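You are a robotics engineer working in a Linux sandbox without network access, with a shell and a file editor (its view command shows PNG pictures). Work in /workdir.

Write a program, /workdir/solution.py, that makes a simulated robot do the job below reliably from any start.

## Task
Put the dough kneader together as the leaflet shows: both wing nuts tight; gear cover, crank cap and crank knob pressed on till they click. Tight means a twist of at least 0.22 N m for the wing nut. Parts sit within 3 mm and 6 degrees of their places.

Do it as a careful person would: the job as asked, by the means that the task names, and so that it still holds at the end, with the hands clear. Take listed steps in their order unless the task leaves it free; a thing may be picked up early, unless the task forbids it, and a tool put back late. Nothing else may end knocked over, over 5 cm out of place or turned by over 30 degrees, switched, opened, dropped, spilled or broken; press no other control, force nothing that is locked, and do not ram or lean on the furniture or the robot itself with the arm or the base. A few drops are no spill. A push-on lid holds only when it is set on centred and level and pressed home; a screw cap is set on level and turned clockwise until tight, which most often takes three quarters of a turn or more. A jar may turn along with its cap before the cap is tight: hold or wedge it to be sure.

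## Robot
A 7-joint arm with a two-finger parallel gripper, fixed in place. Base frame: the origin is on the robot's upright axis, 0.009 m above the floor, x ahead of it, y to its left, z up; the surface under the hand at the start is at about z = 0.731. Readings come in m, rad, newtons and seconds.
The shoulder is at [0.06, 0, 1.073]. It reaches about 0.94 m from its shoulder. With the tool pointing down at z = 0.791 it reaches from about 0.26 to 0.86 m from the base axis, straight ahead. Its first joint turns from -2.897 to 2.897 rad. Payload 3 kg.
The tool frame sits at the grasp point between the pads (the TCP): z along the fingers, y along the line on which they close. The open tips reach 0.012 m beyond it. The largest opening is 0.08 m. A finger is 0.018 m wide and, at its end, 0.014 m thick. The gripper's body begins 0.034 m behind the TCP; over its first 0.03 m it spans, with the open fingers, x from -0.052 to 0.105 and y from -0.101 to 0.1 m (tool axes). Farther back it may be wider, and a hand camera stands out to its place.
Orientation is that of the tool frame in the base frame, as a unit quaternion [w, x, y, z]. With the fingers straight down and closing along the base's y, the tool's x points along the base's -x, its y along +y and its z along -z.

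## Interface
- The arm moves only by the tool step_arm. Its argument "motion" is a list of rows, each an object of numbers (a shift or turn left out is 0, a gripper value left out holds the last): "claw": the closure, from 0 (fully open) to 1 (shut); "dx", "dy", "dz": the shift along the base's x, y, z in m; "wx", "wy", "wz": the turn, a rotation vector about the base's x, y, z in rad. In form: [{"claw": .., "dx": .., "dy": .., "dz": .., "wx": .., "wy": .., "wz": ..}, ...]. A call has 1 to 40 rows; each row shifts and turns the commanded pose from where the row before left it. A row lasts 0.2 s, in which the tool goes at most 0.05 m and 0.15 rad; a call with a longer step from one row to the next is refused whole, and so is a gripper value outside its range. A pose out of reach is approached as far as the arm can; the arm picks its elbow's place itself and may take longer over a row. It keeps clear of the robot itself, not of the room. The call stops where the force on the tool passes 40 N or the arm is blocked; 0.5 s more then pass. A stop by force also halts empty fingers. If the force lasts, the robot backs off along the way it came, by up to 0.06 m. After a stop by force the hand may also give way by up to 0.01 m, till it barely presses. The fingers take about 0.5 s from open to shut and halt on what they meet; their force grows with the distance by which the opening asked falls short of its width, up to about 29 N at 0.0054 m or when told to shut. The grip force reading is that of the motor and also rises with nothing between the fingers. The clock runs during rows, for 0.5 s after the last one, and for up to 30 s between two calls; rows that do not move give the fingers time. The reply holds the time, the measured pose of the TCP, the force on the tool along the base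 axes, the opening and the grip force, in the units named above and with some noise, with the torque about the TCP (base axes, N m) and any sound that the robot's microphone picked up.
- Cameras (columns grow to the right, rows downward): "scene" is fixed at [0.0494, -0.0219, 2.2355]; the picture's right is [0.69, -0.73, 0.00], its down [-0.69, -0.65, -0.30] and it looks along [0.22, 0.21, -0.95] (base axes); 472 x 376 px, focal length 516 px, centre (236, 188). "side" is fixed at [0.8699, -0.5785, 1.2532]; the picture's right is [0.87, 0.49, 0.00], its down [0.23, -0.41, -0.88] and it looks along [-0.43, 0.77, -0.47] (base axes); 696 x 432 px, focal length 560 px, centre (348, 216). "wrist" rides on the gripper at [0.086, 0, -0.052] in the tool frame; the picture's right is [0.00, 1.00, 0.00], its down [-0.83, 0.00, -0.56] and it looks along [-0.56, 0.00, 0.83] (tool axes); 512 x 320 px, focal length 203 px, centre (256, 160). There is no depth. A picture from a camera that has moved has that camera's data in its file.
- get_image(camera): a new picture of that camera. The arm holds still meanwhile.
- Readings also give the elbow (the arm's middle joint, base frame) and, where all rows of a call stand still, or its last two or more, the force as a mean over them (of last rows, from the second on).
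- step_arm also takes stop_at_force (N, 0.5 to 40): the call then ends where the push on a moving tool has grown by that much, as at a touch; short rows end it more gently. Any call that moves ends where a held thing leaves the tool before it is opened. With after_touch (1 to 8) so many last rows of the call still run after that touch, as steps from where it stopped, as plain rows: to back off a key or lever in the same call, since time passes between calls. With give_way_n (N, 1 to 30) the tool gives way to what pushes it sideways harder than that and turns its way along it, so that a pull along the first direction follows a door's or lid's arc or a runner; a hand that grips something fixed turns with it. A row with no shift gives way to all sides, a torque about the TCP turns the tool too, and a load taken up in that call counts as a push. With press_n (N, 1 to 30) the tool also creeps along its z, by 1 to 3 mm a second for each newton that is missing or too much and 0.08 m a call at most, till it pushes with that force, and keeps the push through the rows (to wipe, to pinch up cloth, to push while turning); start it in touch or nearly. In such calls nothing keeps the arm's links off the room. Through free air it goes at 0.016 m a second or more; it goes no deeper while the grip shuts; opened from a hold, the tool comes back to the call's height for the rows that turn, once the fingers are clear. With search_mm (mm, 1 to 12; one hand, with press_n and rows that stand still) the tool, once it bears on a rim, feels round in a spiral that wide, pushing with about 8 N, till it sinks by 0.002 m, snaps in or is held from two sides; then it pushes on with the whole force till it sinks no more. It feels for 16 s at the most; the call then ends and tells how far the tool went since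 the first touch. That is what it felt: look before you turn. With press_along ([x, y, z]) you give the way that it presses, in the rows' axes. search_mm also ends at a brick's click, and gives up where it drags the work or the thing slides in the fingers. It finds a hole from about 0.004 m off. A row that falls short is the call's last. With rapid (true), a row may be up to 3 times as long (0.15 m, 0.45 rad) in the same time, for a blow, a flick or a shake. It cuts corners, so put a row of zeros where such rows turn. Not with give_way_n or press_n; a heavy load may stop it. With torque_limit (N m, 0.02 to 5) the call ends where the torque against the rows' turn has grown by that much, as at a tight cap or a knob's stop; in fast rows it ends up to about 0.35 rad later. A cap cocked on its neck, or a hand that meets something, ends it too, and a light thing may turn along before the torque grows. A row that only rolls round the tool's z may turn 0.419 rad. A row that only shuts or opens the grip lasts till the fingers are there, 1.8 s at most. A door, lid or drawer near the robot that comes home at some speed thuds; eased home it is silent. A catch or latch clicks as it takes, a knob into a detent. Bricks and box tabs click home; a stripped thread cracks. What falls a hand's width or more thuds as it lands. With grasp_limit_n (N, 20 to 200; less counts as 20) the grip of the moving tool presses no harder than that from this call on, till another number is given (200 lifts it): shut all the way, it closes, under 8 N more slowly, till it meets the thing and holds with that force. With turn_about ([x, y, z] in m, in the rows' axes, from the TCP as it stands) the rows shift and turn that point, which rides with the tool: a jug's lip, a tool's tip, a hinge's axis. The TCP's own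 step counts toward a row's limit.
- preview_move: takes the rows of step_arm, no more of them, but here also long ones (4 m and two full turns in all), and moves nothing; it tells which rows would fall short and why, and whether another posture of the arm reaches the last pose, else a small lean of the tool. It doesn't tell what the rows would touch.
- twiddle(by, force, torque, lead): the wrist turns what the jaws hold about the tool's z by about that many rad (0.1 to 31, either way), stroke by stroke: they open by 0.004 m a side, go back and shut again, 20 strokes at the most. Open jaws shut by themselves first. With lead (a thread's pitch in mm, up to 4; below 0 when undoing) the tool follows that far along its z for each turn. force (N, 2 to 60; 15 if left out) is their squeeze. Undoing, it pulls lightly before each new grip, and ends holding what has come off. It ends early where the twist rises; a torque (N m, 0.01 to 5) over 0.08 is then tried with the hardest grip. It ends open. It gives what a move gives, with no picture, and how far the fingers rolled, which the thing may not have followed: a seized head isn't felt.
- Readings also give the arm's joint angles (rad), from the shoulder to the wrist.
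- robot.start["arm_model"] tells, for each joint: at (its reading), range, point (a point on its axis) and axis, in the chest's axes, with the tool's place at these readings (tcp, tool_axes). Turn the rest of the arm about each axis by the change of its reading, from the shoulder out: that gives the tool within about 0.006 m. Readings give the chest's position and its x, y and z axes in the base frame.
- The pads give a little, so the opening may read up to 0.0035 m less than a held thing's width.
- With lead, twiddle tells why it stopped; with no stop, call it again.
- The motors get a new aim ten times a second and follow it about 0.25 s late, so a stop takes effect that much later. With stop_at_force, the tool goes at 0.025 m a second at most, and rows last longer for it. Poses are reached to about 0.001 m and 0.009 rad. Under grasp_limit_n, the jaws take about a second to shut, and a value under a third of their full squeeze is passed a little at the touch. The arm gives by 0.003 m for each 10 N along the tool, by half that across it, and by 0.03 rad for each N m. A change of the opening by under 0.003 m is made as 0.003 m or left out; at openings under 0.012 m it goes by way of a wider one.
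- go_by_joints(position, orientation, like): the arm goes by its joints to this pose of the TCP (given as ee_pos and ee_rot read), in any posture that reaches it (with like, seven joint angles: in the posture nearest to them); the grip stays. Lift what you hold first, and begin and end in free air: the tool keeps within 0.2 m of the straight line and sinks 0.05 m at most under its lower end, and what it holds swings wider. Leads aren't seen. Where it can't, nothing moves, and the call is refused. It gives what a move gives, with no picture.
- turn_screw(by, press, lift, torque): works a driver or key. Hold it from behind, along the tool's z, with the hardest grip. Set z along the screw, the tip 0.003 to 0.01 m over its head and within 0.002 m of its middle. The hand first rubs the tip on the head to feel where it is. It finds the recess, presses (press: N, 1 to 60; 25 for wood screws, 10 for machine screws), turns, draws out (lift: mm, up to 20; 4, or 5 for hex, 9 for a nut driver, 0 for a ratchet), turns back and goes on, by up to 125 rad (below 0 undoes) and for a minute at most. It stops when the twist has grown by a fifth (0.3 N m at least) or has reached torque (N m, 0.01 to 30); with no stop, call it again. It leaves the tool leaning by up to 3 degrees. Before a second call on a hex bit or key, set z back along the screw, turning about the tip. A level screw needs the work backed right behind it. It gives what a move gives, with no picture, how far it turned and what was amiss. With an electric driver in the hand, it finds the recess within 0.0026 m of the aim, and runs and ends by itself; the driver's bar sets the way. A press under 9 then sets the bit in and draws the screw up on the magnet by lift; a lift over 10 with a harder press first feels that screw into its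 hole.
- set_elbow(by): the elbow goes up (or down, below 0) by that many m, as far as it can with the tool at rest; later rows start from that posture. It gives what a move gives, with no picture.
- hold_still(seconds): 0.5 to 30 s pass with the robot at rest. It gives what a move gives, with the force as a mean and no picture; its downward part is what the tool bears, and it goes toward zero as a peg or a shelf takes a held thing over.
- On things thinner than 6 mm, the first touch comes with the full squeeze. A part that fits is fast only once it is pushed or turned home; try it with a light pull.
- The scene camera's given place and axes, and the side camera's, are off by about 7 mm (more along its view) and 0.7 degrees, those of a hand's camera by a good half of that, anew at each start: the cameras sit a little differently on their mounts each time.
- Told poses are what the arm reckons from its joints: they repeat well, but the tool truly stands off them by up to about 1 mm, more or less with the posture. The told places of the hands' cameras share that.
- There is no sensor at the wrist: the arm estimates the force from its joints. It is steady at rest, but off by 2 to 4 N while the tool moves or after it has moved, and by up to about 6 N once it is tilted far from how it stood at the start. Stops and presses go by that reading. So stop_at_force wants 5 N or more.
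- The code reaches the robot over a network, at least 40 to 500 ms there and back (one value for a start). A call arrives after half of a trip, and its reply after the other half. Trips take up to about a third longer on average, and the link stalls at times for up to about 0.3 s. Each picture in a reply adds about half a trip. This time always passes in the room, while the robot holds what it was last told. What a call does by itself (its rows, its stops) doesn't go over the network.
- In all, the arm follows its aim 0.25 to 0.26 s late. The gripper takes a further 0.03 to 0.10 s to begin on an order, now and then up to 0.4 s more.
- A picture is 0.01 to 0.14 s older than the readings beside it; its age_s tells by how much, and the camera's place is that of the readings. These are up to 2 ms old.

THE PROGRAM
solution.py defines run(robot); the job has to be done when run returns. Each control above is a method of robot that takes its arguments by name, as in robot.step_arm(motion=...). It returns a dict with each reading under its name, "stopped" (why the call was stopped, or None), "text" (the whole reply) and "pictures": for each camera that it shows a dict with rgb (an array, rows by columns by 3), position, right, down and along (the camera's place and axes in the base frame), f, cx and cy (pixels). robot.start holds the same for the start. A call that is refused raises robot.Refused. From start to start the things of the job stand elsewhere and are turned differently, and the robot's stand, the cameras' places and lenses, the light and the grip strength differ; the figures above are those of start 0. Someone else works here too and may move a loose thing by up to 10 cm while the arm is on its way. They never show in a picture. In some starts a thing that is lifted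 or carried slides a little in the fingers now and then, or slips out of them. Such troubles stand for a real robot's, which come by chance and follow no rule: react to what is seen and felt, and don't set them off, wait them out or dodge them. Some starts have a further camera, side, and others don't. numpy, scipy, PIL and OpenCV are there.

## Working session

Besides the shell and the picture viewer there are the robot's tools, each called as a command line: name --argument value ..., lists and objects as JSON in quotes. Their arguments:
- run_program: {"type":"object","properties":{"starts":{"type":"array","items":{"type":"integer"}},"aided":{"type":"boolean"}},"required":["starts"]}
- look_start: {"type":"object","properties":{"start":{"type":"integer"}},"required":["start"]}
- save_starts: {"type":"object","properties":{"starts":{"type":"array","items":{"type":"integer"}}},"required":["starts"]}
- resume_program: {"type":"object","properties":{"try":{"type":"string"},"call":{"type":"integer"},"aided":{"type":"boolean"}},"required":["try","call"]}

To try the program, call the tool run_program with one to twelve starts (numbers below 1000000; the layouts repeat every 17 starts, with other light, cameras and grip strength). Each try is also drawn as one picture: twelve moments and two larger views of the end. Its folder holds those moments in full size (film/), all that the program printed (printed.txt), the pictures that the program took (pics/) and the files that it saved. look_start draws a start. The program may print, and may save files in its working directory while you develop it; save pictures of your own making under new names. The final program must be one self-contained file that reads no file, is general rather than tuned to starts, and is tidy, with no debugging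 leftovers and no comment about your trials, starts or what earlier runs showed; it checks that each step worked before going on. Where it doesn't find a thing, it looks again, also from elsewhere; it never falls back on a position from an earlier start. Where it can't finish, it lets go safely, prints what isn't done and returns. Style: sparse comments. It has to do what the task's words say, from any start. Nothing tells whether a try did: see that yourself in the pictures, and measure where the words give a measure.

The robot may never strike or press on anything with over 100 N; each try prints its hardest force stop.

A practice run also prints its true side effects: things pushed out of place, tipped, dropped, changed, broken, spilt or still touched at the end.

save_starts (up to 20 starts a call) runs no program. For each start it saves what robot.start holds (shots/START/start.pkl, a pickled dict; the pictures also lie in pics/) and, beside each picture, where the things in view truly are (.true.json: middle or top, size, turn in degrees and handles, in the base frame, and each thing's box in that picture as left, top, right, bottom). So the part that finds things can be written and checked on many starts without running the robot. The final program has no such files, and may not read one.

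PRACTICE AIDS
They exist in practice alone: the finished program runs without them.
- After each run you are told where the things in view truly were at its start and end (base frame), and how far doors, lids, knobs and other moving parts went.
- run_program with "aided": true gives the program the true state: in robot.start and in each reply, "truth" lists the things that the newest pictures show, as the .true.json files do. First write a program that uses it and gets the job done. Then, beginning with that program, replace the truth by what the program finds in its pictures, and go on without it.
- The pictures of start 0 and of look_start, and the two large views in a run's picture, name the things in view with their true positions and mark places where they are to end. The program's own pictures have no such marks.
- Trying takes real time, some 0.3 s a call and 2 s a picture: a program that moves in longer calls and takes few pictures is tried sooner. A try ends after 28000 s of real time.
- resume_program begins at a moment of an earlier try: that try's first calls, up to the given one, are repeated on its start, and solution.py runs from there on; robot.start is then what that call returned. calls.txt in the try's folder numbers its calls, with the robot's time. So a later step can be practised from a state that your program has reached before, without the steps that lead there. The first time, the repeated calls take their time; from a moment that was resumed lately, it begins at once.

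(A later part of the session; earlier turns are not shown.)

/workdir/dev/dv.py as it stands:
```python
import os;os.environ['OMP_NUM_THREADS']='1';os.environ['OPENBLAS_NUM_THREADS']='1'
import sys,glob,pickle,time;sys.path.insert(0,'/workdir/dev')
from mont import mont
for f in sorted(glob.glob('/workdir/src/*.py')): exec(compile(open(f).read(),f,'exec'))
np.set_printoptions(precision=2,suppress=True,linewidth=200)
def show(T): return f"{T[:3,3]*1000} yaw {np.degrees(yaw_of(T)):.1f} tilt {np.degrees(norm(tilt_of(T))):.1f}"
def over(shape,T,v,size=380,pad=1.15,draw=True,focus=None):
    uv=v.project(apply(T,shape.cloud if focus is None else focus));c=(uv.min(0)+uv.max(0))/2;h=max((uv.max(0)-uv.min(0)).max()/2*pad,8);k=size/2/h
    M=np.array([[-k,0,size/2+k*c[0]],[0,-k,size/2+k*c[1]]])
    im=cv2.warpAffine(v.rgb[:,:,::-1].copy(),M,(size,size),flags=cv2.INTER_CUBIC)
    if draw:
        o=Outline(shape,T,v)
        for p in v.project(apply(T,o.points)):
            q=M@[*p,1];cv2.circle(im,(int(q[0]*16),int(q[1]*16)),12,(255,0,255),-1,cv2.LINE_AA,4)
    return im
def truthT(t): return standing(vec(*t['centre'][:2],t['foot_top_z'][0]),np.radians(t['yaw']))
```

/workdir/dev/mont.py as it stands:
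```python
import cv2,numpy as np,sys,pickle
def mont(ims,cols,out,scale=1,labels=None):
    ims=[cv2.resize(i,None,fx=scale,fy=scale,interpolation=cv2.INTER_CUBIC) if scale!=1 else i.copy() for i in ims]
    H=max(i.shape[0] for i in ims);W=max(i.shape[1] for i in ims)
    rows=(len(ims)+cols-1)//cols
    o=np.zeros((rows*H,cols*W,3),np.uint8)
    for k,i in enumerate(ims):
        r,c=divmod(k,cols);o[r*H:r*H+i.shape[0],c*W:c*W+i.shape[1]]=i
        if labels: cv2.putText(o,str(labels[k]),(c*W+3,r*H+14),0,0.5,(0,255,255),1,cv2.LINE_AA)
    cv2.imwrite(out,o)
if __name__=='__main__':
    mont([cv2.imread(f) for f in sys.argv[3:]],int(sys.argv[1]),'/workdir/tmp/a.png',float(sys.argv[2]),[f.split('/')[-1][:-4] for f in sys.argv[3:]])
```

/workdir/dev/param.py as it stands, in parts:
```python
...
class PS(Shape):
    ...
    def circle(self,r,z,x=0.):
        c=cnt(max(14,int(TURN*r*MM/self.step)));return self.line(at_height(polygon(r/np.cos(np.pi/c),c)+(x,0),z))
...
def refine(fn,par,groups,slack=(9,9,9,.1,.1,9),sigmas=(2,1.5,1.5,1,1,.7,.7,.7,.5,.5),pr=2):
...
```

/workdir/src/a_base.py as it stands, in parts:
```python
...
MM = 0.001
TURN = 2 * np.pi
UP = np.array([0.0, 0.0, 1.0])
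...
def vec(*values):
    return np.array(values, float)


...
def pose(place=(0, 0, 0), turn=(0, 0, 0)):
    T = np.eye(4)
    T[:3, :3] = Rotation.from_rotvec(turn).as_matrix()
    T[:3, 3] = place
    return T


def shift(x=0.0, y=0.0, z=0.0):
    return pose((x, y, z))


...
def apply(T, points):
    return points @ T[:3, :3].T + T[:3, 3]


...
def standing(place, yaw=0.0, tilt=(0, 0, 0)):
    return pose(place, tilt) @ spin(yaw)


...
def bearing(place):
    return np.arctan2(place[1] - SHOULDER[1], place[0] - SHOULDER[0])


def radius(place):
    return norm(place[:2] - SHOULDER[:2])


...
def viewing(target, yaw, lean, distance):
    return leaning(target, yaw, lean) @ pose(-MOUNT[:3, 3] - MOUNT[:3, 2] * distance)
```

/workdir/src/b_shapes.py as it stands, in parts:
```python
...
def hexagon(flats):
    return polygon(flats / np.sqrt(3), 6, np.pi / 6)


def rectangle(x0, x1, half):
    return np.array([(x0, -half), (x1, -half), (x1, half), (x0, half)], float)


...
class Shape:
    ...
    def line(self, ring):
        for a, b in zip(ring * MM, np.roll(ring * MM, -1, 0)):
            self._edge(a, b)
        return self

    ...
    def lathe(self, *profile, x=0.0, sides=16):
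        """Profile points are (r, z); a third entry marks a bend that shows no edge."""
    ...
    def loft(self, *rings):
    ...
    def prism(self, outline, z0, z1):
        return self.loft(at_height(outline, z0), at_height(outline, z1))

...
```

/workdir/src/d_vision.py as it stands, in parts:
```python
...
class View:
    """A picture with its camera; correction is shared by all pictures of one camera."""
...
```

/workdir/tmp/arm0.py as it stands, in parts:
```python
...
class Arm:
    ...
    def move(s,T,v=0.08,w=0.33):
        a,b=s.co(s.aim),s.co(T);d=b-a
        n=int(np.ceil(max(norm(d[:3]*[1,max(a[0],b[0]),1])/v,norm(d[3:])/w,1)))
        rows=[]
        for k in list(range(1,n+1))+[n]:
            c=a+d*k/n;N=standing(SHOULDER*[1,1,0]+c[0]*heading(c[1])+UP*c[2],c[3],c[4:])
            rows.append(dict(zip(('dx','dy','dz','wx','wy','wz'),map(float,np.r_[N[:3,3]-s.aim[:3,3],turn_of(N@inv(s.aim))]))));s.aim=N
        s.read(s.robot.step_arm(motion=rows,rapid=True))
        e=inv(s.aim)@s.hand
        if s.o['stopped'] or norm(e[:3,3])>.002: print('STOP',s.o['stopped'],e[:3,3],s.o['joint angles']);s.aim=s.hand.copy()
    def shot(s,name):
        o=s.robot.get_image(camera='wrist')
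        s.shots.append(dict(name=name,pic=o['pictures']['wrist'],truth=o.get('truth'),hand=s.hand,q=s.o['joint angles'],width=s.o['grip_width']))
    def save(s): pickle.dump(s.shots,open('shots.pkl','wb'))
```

```bash
cd /workdir && cat > tmp/c3.py <<'E'
import sys;sys.path.insert(0,'/workdir/dev')
from param import *
S=pickle.load(open('runs/004_start0/shots.pkl','rb'))
C=pose(vec(-3.22,0.1,8.3)*MM,vec(4.2,1.6,0)*MM)
def VV(*names): return [View(s['pic'],C,.08) for s in S if s['name'] in names]
def st(x,y,z,yaw=0,tilt=(0,0,0)): return standing((x,y,z),np.radians(yaw),tilt)
H=at_height;I=[]
def do(name,fn,par,T,V,sl=(9,9,.3,.1,.1,9),sig=(1,1,.7,.7,.7,.5,.5),ks=(0,1)):
    print(name,end=': ');T,m=fit(fn(**par),T,V,sl,(4,2.5,1.5,1));G=[[T,V]];sh=refine(fn,par,G,sl,sig,1)
    for k in ks: I.append(over(sh,G[0][0],V[k],310))
do('bush',lambda r0,z1,r,z2,r3,h,ri:PS(.8).lathe((r0,0),(r0,z1),(r,z1),(r,z2),(r3,h)).circle(ri,h),dict(r0=9.7,z1=8,r=13,z2=15.2,r3=12.2,h=16,ri=6.1),st(.624,.035,.7385),VV('bush','bridge','cap'),ks=(0,6))
do('cap',lambda r,z1,r2,h:PS(.7).lathe((r,0),(r,z1),(r2,h)),dict(r=9,z1=9,r2=6,h=12),st(.588,.077,.7385),VV('cap','bush','pinion'),ks=(0,8))
do('knob',lambda r0,r1,r2,r3,r4,h,z3:PS(1).lathe((r0,0),(r1,9,0),(r2,19,0),(r3,z3,0),(r4,h)),dict(r0=9,r1=10,r2=13,r3=13,r4=9,h=30,z3=25),st(.552,.118,.7385),VV('pinion','cap','post'),ks=(0,6))
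do('pinion',lambda t,r,z1,af,z2,rs,h,rt:PS(.7).prism(cog(10,[(7.5,1.2),(10,1.3),(rt,.5)],TURN/20),0,t).lathe((r,t),(r,z1)).prism(hexagon(af),z1,z2).lathe((rs,z2),(rs,h-.8),(rs-.8,h)),dict(t=16,r=7.5,z1=35,af=10,z2=48,rs=3.5,h=57,rt=12),st(.587,.143,.7385,-78),VV('pinion','cap'))
do('gear',lambda t,r,h,af,rt,rr:PS(1).prism(cog(22,[(rr,1.8),(22,1.3),(rt,.5)]),0,t).lathe((r,t),(r,h)).line(H(hexagon(af),h)),dict(t=8,r=11,h=18,af=11,rt=24,rr=19.5),st(.84,.206,.7305,-123),VV('gear')[1:])
do('shaft',lambda r,z1,af,z2,af2,h:PS(1).lathe((r,0),(r,z1)).loft(H(hexagon(af),z1),H(hexagon(af),z2),H(hexagon(af2),h)),dict(r=11,z1=24,af=10,z2=127,af2=7.6,h=130),st(.285,.436,.7385,-49),VV('shaft','sleeve'))
do('sleeve',lambda r,h,ri:PS(1.2).lathe((r,0),(r,h)).circle(ri,h),dict(r=10,h=105,ri=4.7),st(.335,.479,.7385),VV('sleeve'),ks=(0,))
do('rod',lambda r0,r,z1,z2,r3,h:PS(1).lathe((r0,40,0),(r0,z1),(r,z1),(r,z2),(r3,h)),dict(r0=4,r=9,z1=65,z2=79,r3=7,h=81),st(.16,.414,.7385),VV('rod'),ks=(0,))
do('dripper',lambda r0,r1,z2,r2,r3,h,r4:PS(1).lathe((r0,0),(r1,4,0),(r1,z2),(r2,z2),(r3,h),(r4,h),(15,17,0)),dict(r0=4,r1=5.5,z2=16,r2=16.5,r3=17,h=44,r4=15.5),st(.105,.458,.7385),VV('dripper','blade','rod'),ks=(0,4))
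do('bowl',lambda r0,r1,r2,r3,h,r4,r5,z5,pr,ph:PS(2).lathe((r0,4),(r1,88,0),(r2,88.5,0),(r2,h),(r3,h),(r4,8,0),(r5,z5),sides=40).lathe((pr,z5),(pr,ph-1),(pr-1,ph)),dict(r0=60,r1=82,r2=84.5,r3=81,h=90,r4=61,r5=55,z5=3,pr=3.5,ph=17),st(.219,.653,.7385),VV('bowl','shaft','sleeve')+[View(s['pic'],C,.08) for s in pickle.load(open('runs/006_start0/shots.pkl','rb'))[:6]],sig=(2,2,1.5,1,1,.7,.7),ks=(0,13,14,16))
do('post',lambda r,z1,z2,r3,h:PS(1).lathe((r,DECK),(r,z1),(r,z2),(r3,h)),dict(r=4,z1=129,z2=141,r3=2.8,h=142.6),st(.507,.203,.7305),VV('post'),ks=(1,))
do('washer',lambda r,ri:PS(.6).lathe((r,0),(r,1.6)).circle(ri,1.6),dict(r=8,ri=4.3),st(.494,.002,.7465),VV('washer'),(9,9,9,.1,.1,0),ks=(1,))
do('crank',lambda r,h,af,w,t,L,pr,re:PS(.9).lathe((r,0),(r,h)).line(H(hexagon(af),h)).prism(rectangle(8,L,w),0,t).lathe((re,0),(re,t),(pr,t),(pr,26),(pr-1,27),x=L),dict(r=11,h=12,af=10.8,w=6.5,t=8,L=64,pr=3.5,re=8),st(.358,.196,.7305,122)@shift(-.0305),VV('crank')+VV('post')[3:],ks=(1,3,4))
mont(I,5,'tmp/a.png')
E
python3 tmp/c3.py
```

```text
bush: r0=8.71 z1=7.89 r=12.62 z2=14.65 r3=12.84 h=15.59 ri=5.97
     [-0.01 -0.   -0.14] yaw -0.0 tilt 0.2 m 0.84
cap: r=8.89 z1=7.66 r2=6.03 h=11.07
     [0.02 0.01 0.92] yaw -0.0 tilt 0.0 m 0.81
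knob: r0=9.19 r1=10.23 r2=12.03 r3=12.98 r4=8.80 h=29.08 z3=25.58?
     [-0.16  0.38  0.33] yaw -0.0 tilt 0.1 m 0.23
pinion: t=15.97 r=7.38 z1=35.06 af=9.95 z2=47.91 rs=3.44 h=56.80 rt=11.98
     [-0.04 -0.02  0.06] yaw -0.0 tilt 0.0 m 0.53
gear: t=7.80 r=10.98 h=17.64 af=9.96 rt=24.09 rr=19.68
     [-0.07 -0.02  0.17] yaw 0.0 tilt 0.2 m 0.66
shaft: r=11.04 z1=23.45 af=9.94 z2=126.28 af2=7.37 h=129.48
     [ 0.02 -0.    0.59] yaw -0.3 tilt 0.0 m 0.73
sleeve: r=9.68 h=104.62 ri=4.38
     [-0.    0.01  0.28] yaw 0.0 tilt 0.0 m 0.90
rod: r0=3.91 r=8.81 z1=65.62? z2=78.69? r3=6.96 h=80.88?
     [-0.04  0.15  0.02] yaw 0.0 tilt 0.1 m 0.76
dripper: r0=3.66 r1=5.52 z2=17.54? r2=17.00 r3=16.56 h=43.58 r4=16.55
     [-0.32  0.    0.16] yaw 0.0 tilt 0.1 m 0.90
bowl: r0=65.39 r1=79.60 r2=84.14 r3=81.76 h=90.70 r4=61.00? r5=55.06 z5=2.06? pr=4.08 ph=17.79?
     [ 0.02  0.19 -0.36] yaw 0.0 tilt 0.1 m 0.56
post: r=3.87 z1=129.09? z2=140.30? r3=3.02 h=142.23?
     [0.37 0.2  0.32] yaw -0.0 tilt 0.2 m 0.76
washer: r=8.06 ri=4.21
     [ 0.02  0.01 -0.17] yaw 0.0 tilt 0.0 m 0.91
crank: r=10.97 h=12.83 af=10.02 w=6.93 t=7.55 L=63.74 pr=3.86 re=7.38
     [ 0.07  0.08 -0.05] yaw -0.1 tilt 0.3 m 0.61
```

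View /workdir/tmp/a.png

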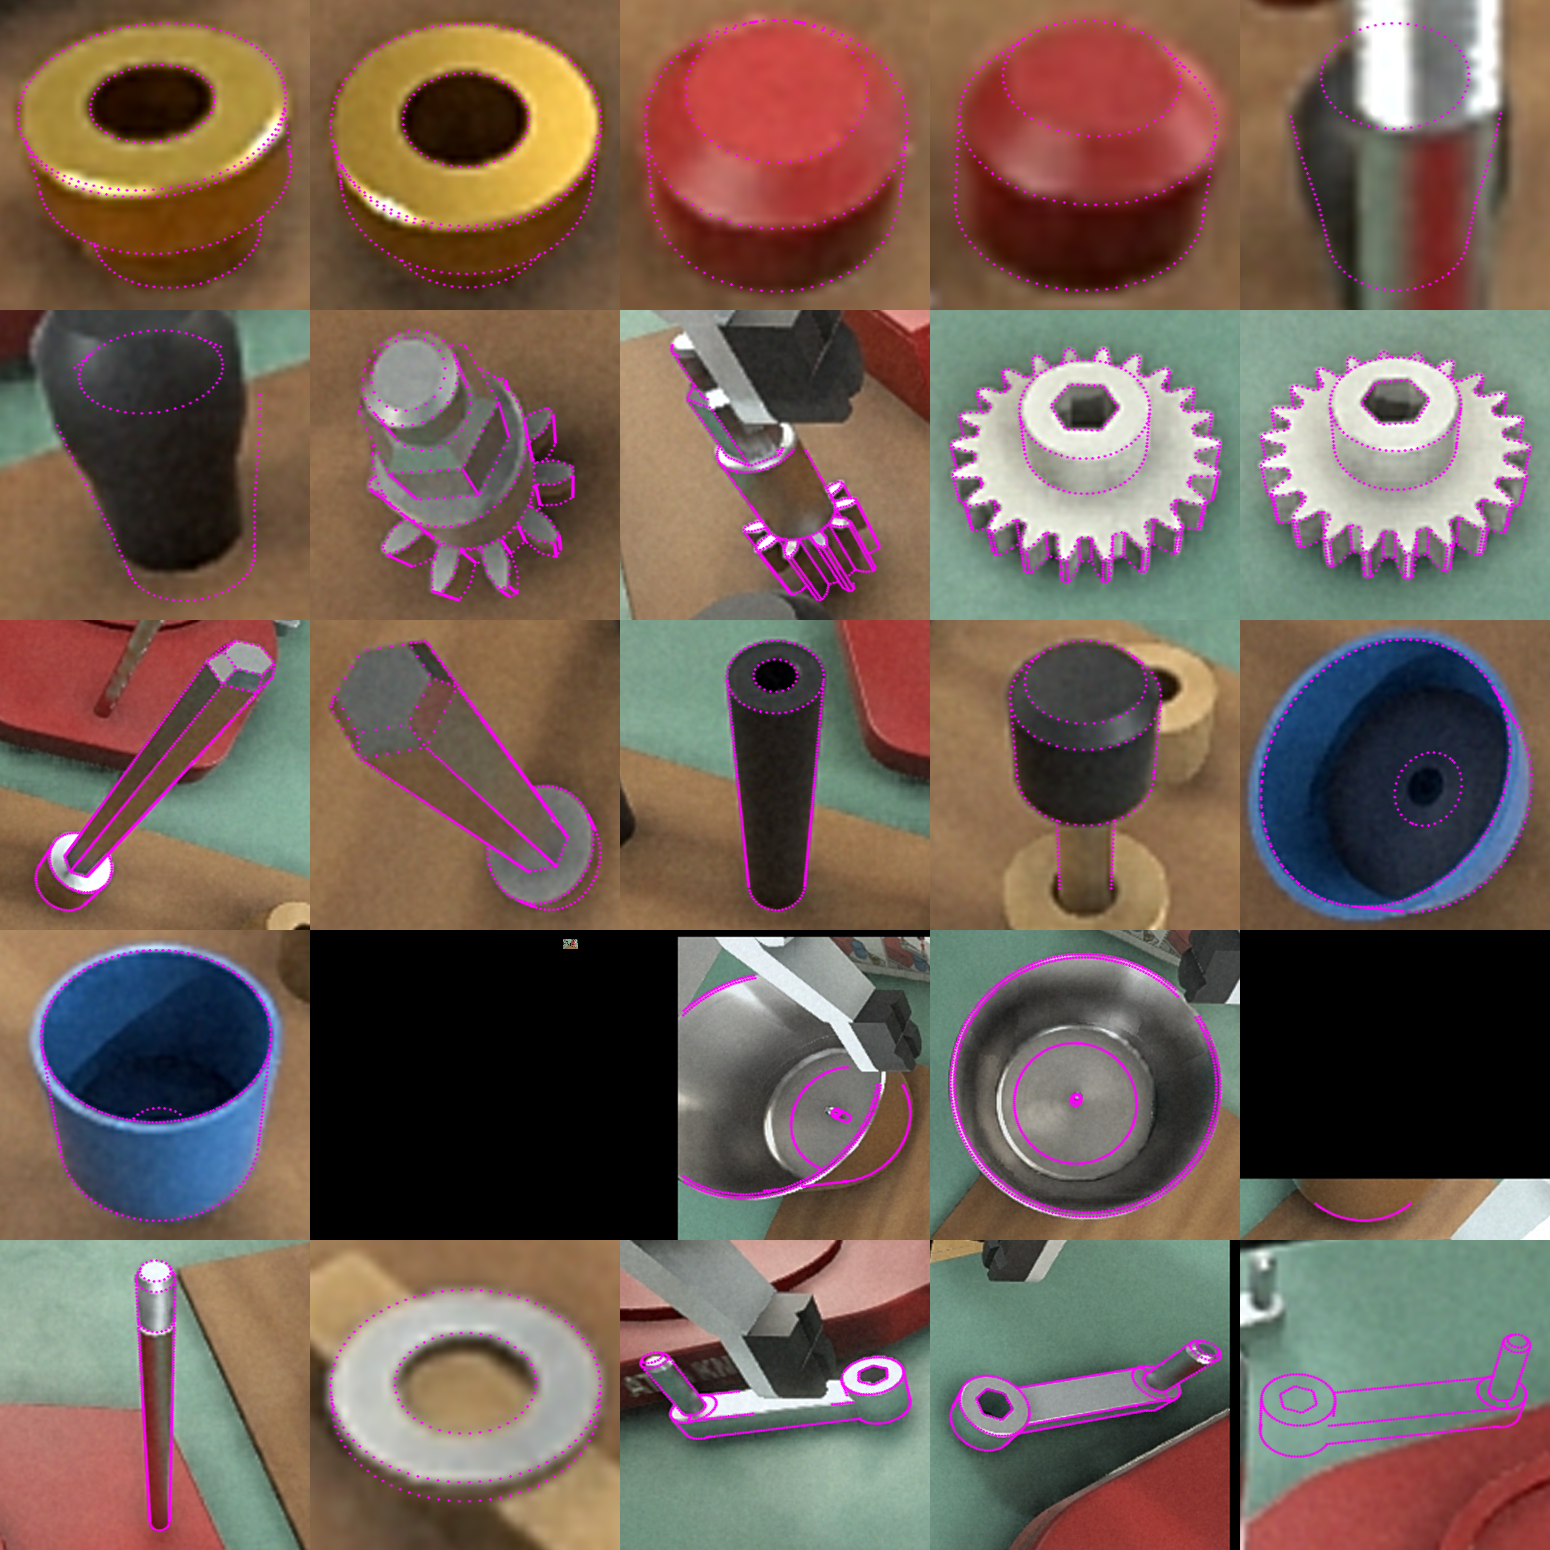

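```bash
cd /workdir && sed -i 's/for k in list(range(1,n+1))+\[n\]:/for k in list(range(1,n+1))+[n,n,n]:/' tmp/arm0.py && cat src/a_base.py tmp/arm0.py > solution.py; cat >> solution.py <<'E'
def run(robot):
    a=Arm(robot);t0=time.time()
    T={t['name']:standing(vec(*t['centre'][:2],t['foot_top_z'][0]),np.radians(t['yaw'])) for t in robot.start['truth']}
    B=T['kneader base']
    for x,y in ((0,.1),(-.2,.12),(-.42,.1),(-.48,-.1),(-.3,-.16),(-.12,-.16),(.06,-.16),(.24,-.16),(.45,-.15),(.52,.04),(.32,0),(.16,.02),(.22,.27),(.42,.25)):
        p=apply(B,vec(x,y,0));r=radius(p);out=r-np.clip(r-0.05,0.25,0.61)
        a.move(viewing(p,bearing(p),np.arctan2(out,0.3)-0.597,np.hypot(out,0.3)));a.shot('survey')
    p=apply(T['kneader bridge'],vec(0,0,.008))
    for yaw,lean,d in ((-1.57,0,.22),(-1.57,-.3,.15),(0,0,.14),(0,-.3,.17),(0,.25,.22),(1.57,0,.14),(1.57,-.4,.2),(3.0,0,.22),(3.0,-.5,.15)):
        a.move(viewing(p,bearing(p)+yaw,lean,d));a.shot('cal')
    for n,p in (('knob',apply(T['brass bush'],vec(-.11,0,.08))),('blade',T['dough blade'][:3,3]+UP*.09)):
        a.move(pose(UP*(B[2,3]+.19-a.aim[2,3]))@a.aim)
        a.move(standing(vec(*p[:2],B[2,3]+.19),bearing(p)-1.57))
        for yaw in (-1.57,0,1.57,3):
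            a.move(standing(p+UP*(0.035 if n=='knob' else 0.01),bearing(p)+yaw));a.shot(n)
    a.save()
E
cat > tmp/c4.py <<'E'
import sys;sys.path.insert(0,'/workdir/dev')
from param import *
import dv
S=pickle.load(open('runs/004_start0/shots.pkl','rb'))
C=pose(vec(-3.22,0.1,8.3)*MM,vec(4.2,1.6,0)*MM)
def st(x,y,z,yaw=0,tilt=(0,0,0)): return standing((x,y,z),np.radians(yaw),tilt)
H=at_height
for gam in (.5,1,1.5,2.2):
    def VV(*names):
        V=[View(s['pic'],C,.08) for s in S if s['name'] in names]
        for v in V:
            r, g, b = cv2.split(128/gam*(v.rgb.astype(np.float32)/128)**gam)
            image = cv2.GaussianBlur(cv2.merge([(r + g + b) / 3, (r - g) * 0.7, ((r + g) / 2 - b) * 0.6]), (0, 0), 0.6)
            v._slopes = [cv2.Scharr(image, cv2.CV_32F, 1 - k, k, scale=1 / 32) for k in (0, 1)]
        return V
    def do(name,fn,par,T,V,sl=(9,9,.3,.1,.1,9),sig=(1,1,.7,.7,.7,.5,.5),ks=(0,1)):
        print(gam,name,end=': ');T,m=fit(fn(**par),T,V,sl,(4,2.5,1.5,1));G=[[T,V]];sh=refine(fn,par,G,sl,sig,1)
    do('gear',lambda t,r,h,af,rt,rr:PS(1).prism(cog(22,[(rr,1.8),(22,1.3),(rt,.5)]),0,t).lathe((r,t),(r,h)).line(H(hexagon(af),h)),dict(t=8,r=11,h=18,af=10.4,rt=24,rr=19.5),st(.84,.206,.7305,-123),VV('gear')[1:])
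    do('sleeve',lambda r,h,ri:PS(1.2).lathe((r,0),(r,h)).circle(ri,h),dict(r=10,h=105,ri=4.7),st(.335,.479,.7385),VV('sleeve'),ks=(0,))
E
python3 tmp/c4.py | grep :
```

```text
0.5 gear: t=7.80 r=10.98 h=17.64 af=9.94 rt=24.09 rr=19.68
0.5 sleeve: r=9.67 h=104.62 ri=4.33
1 gear: t=7.80 r=10.98 h=17.63 af=10.02 rt=24.08 rr=19.65
1 sleeve: r=9.70 h=104.65 ri=4.45
1.5 gear: t=7.81 r=10.97 h=17.62 af=10.09 rt=24.08 rr=19.63
1.5 sleeve: r=9.73 h=104.69 ri=4.54
2.2 gear: t=7.85 r=10.96 h=17.64 af=10.16 rt=24.06 rr=19.61
2.2 sleeve: r=9.78 h=104.76 ri=4.64
```

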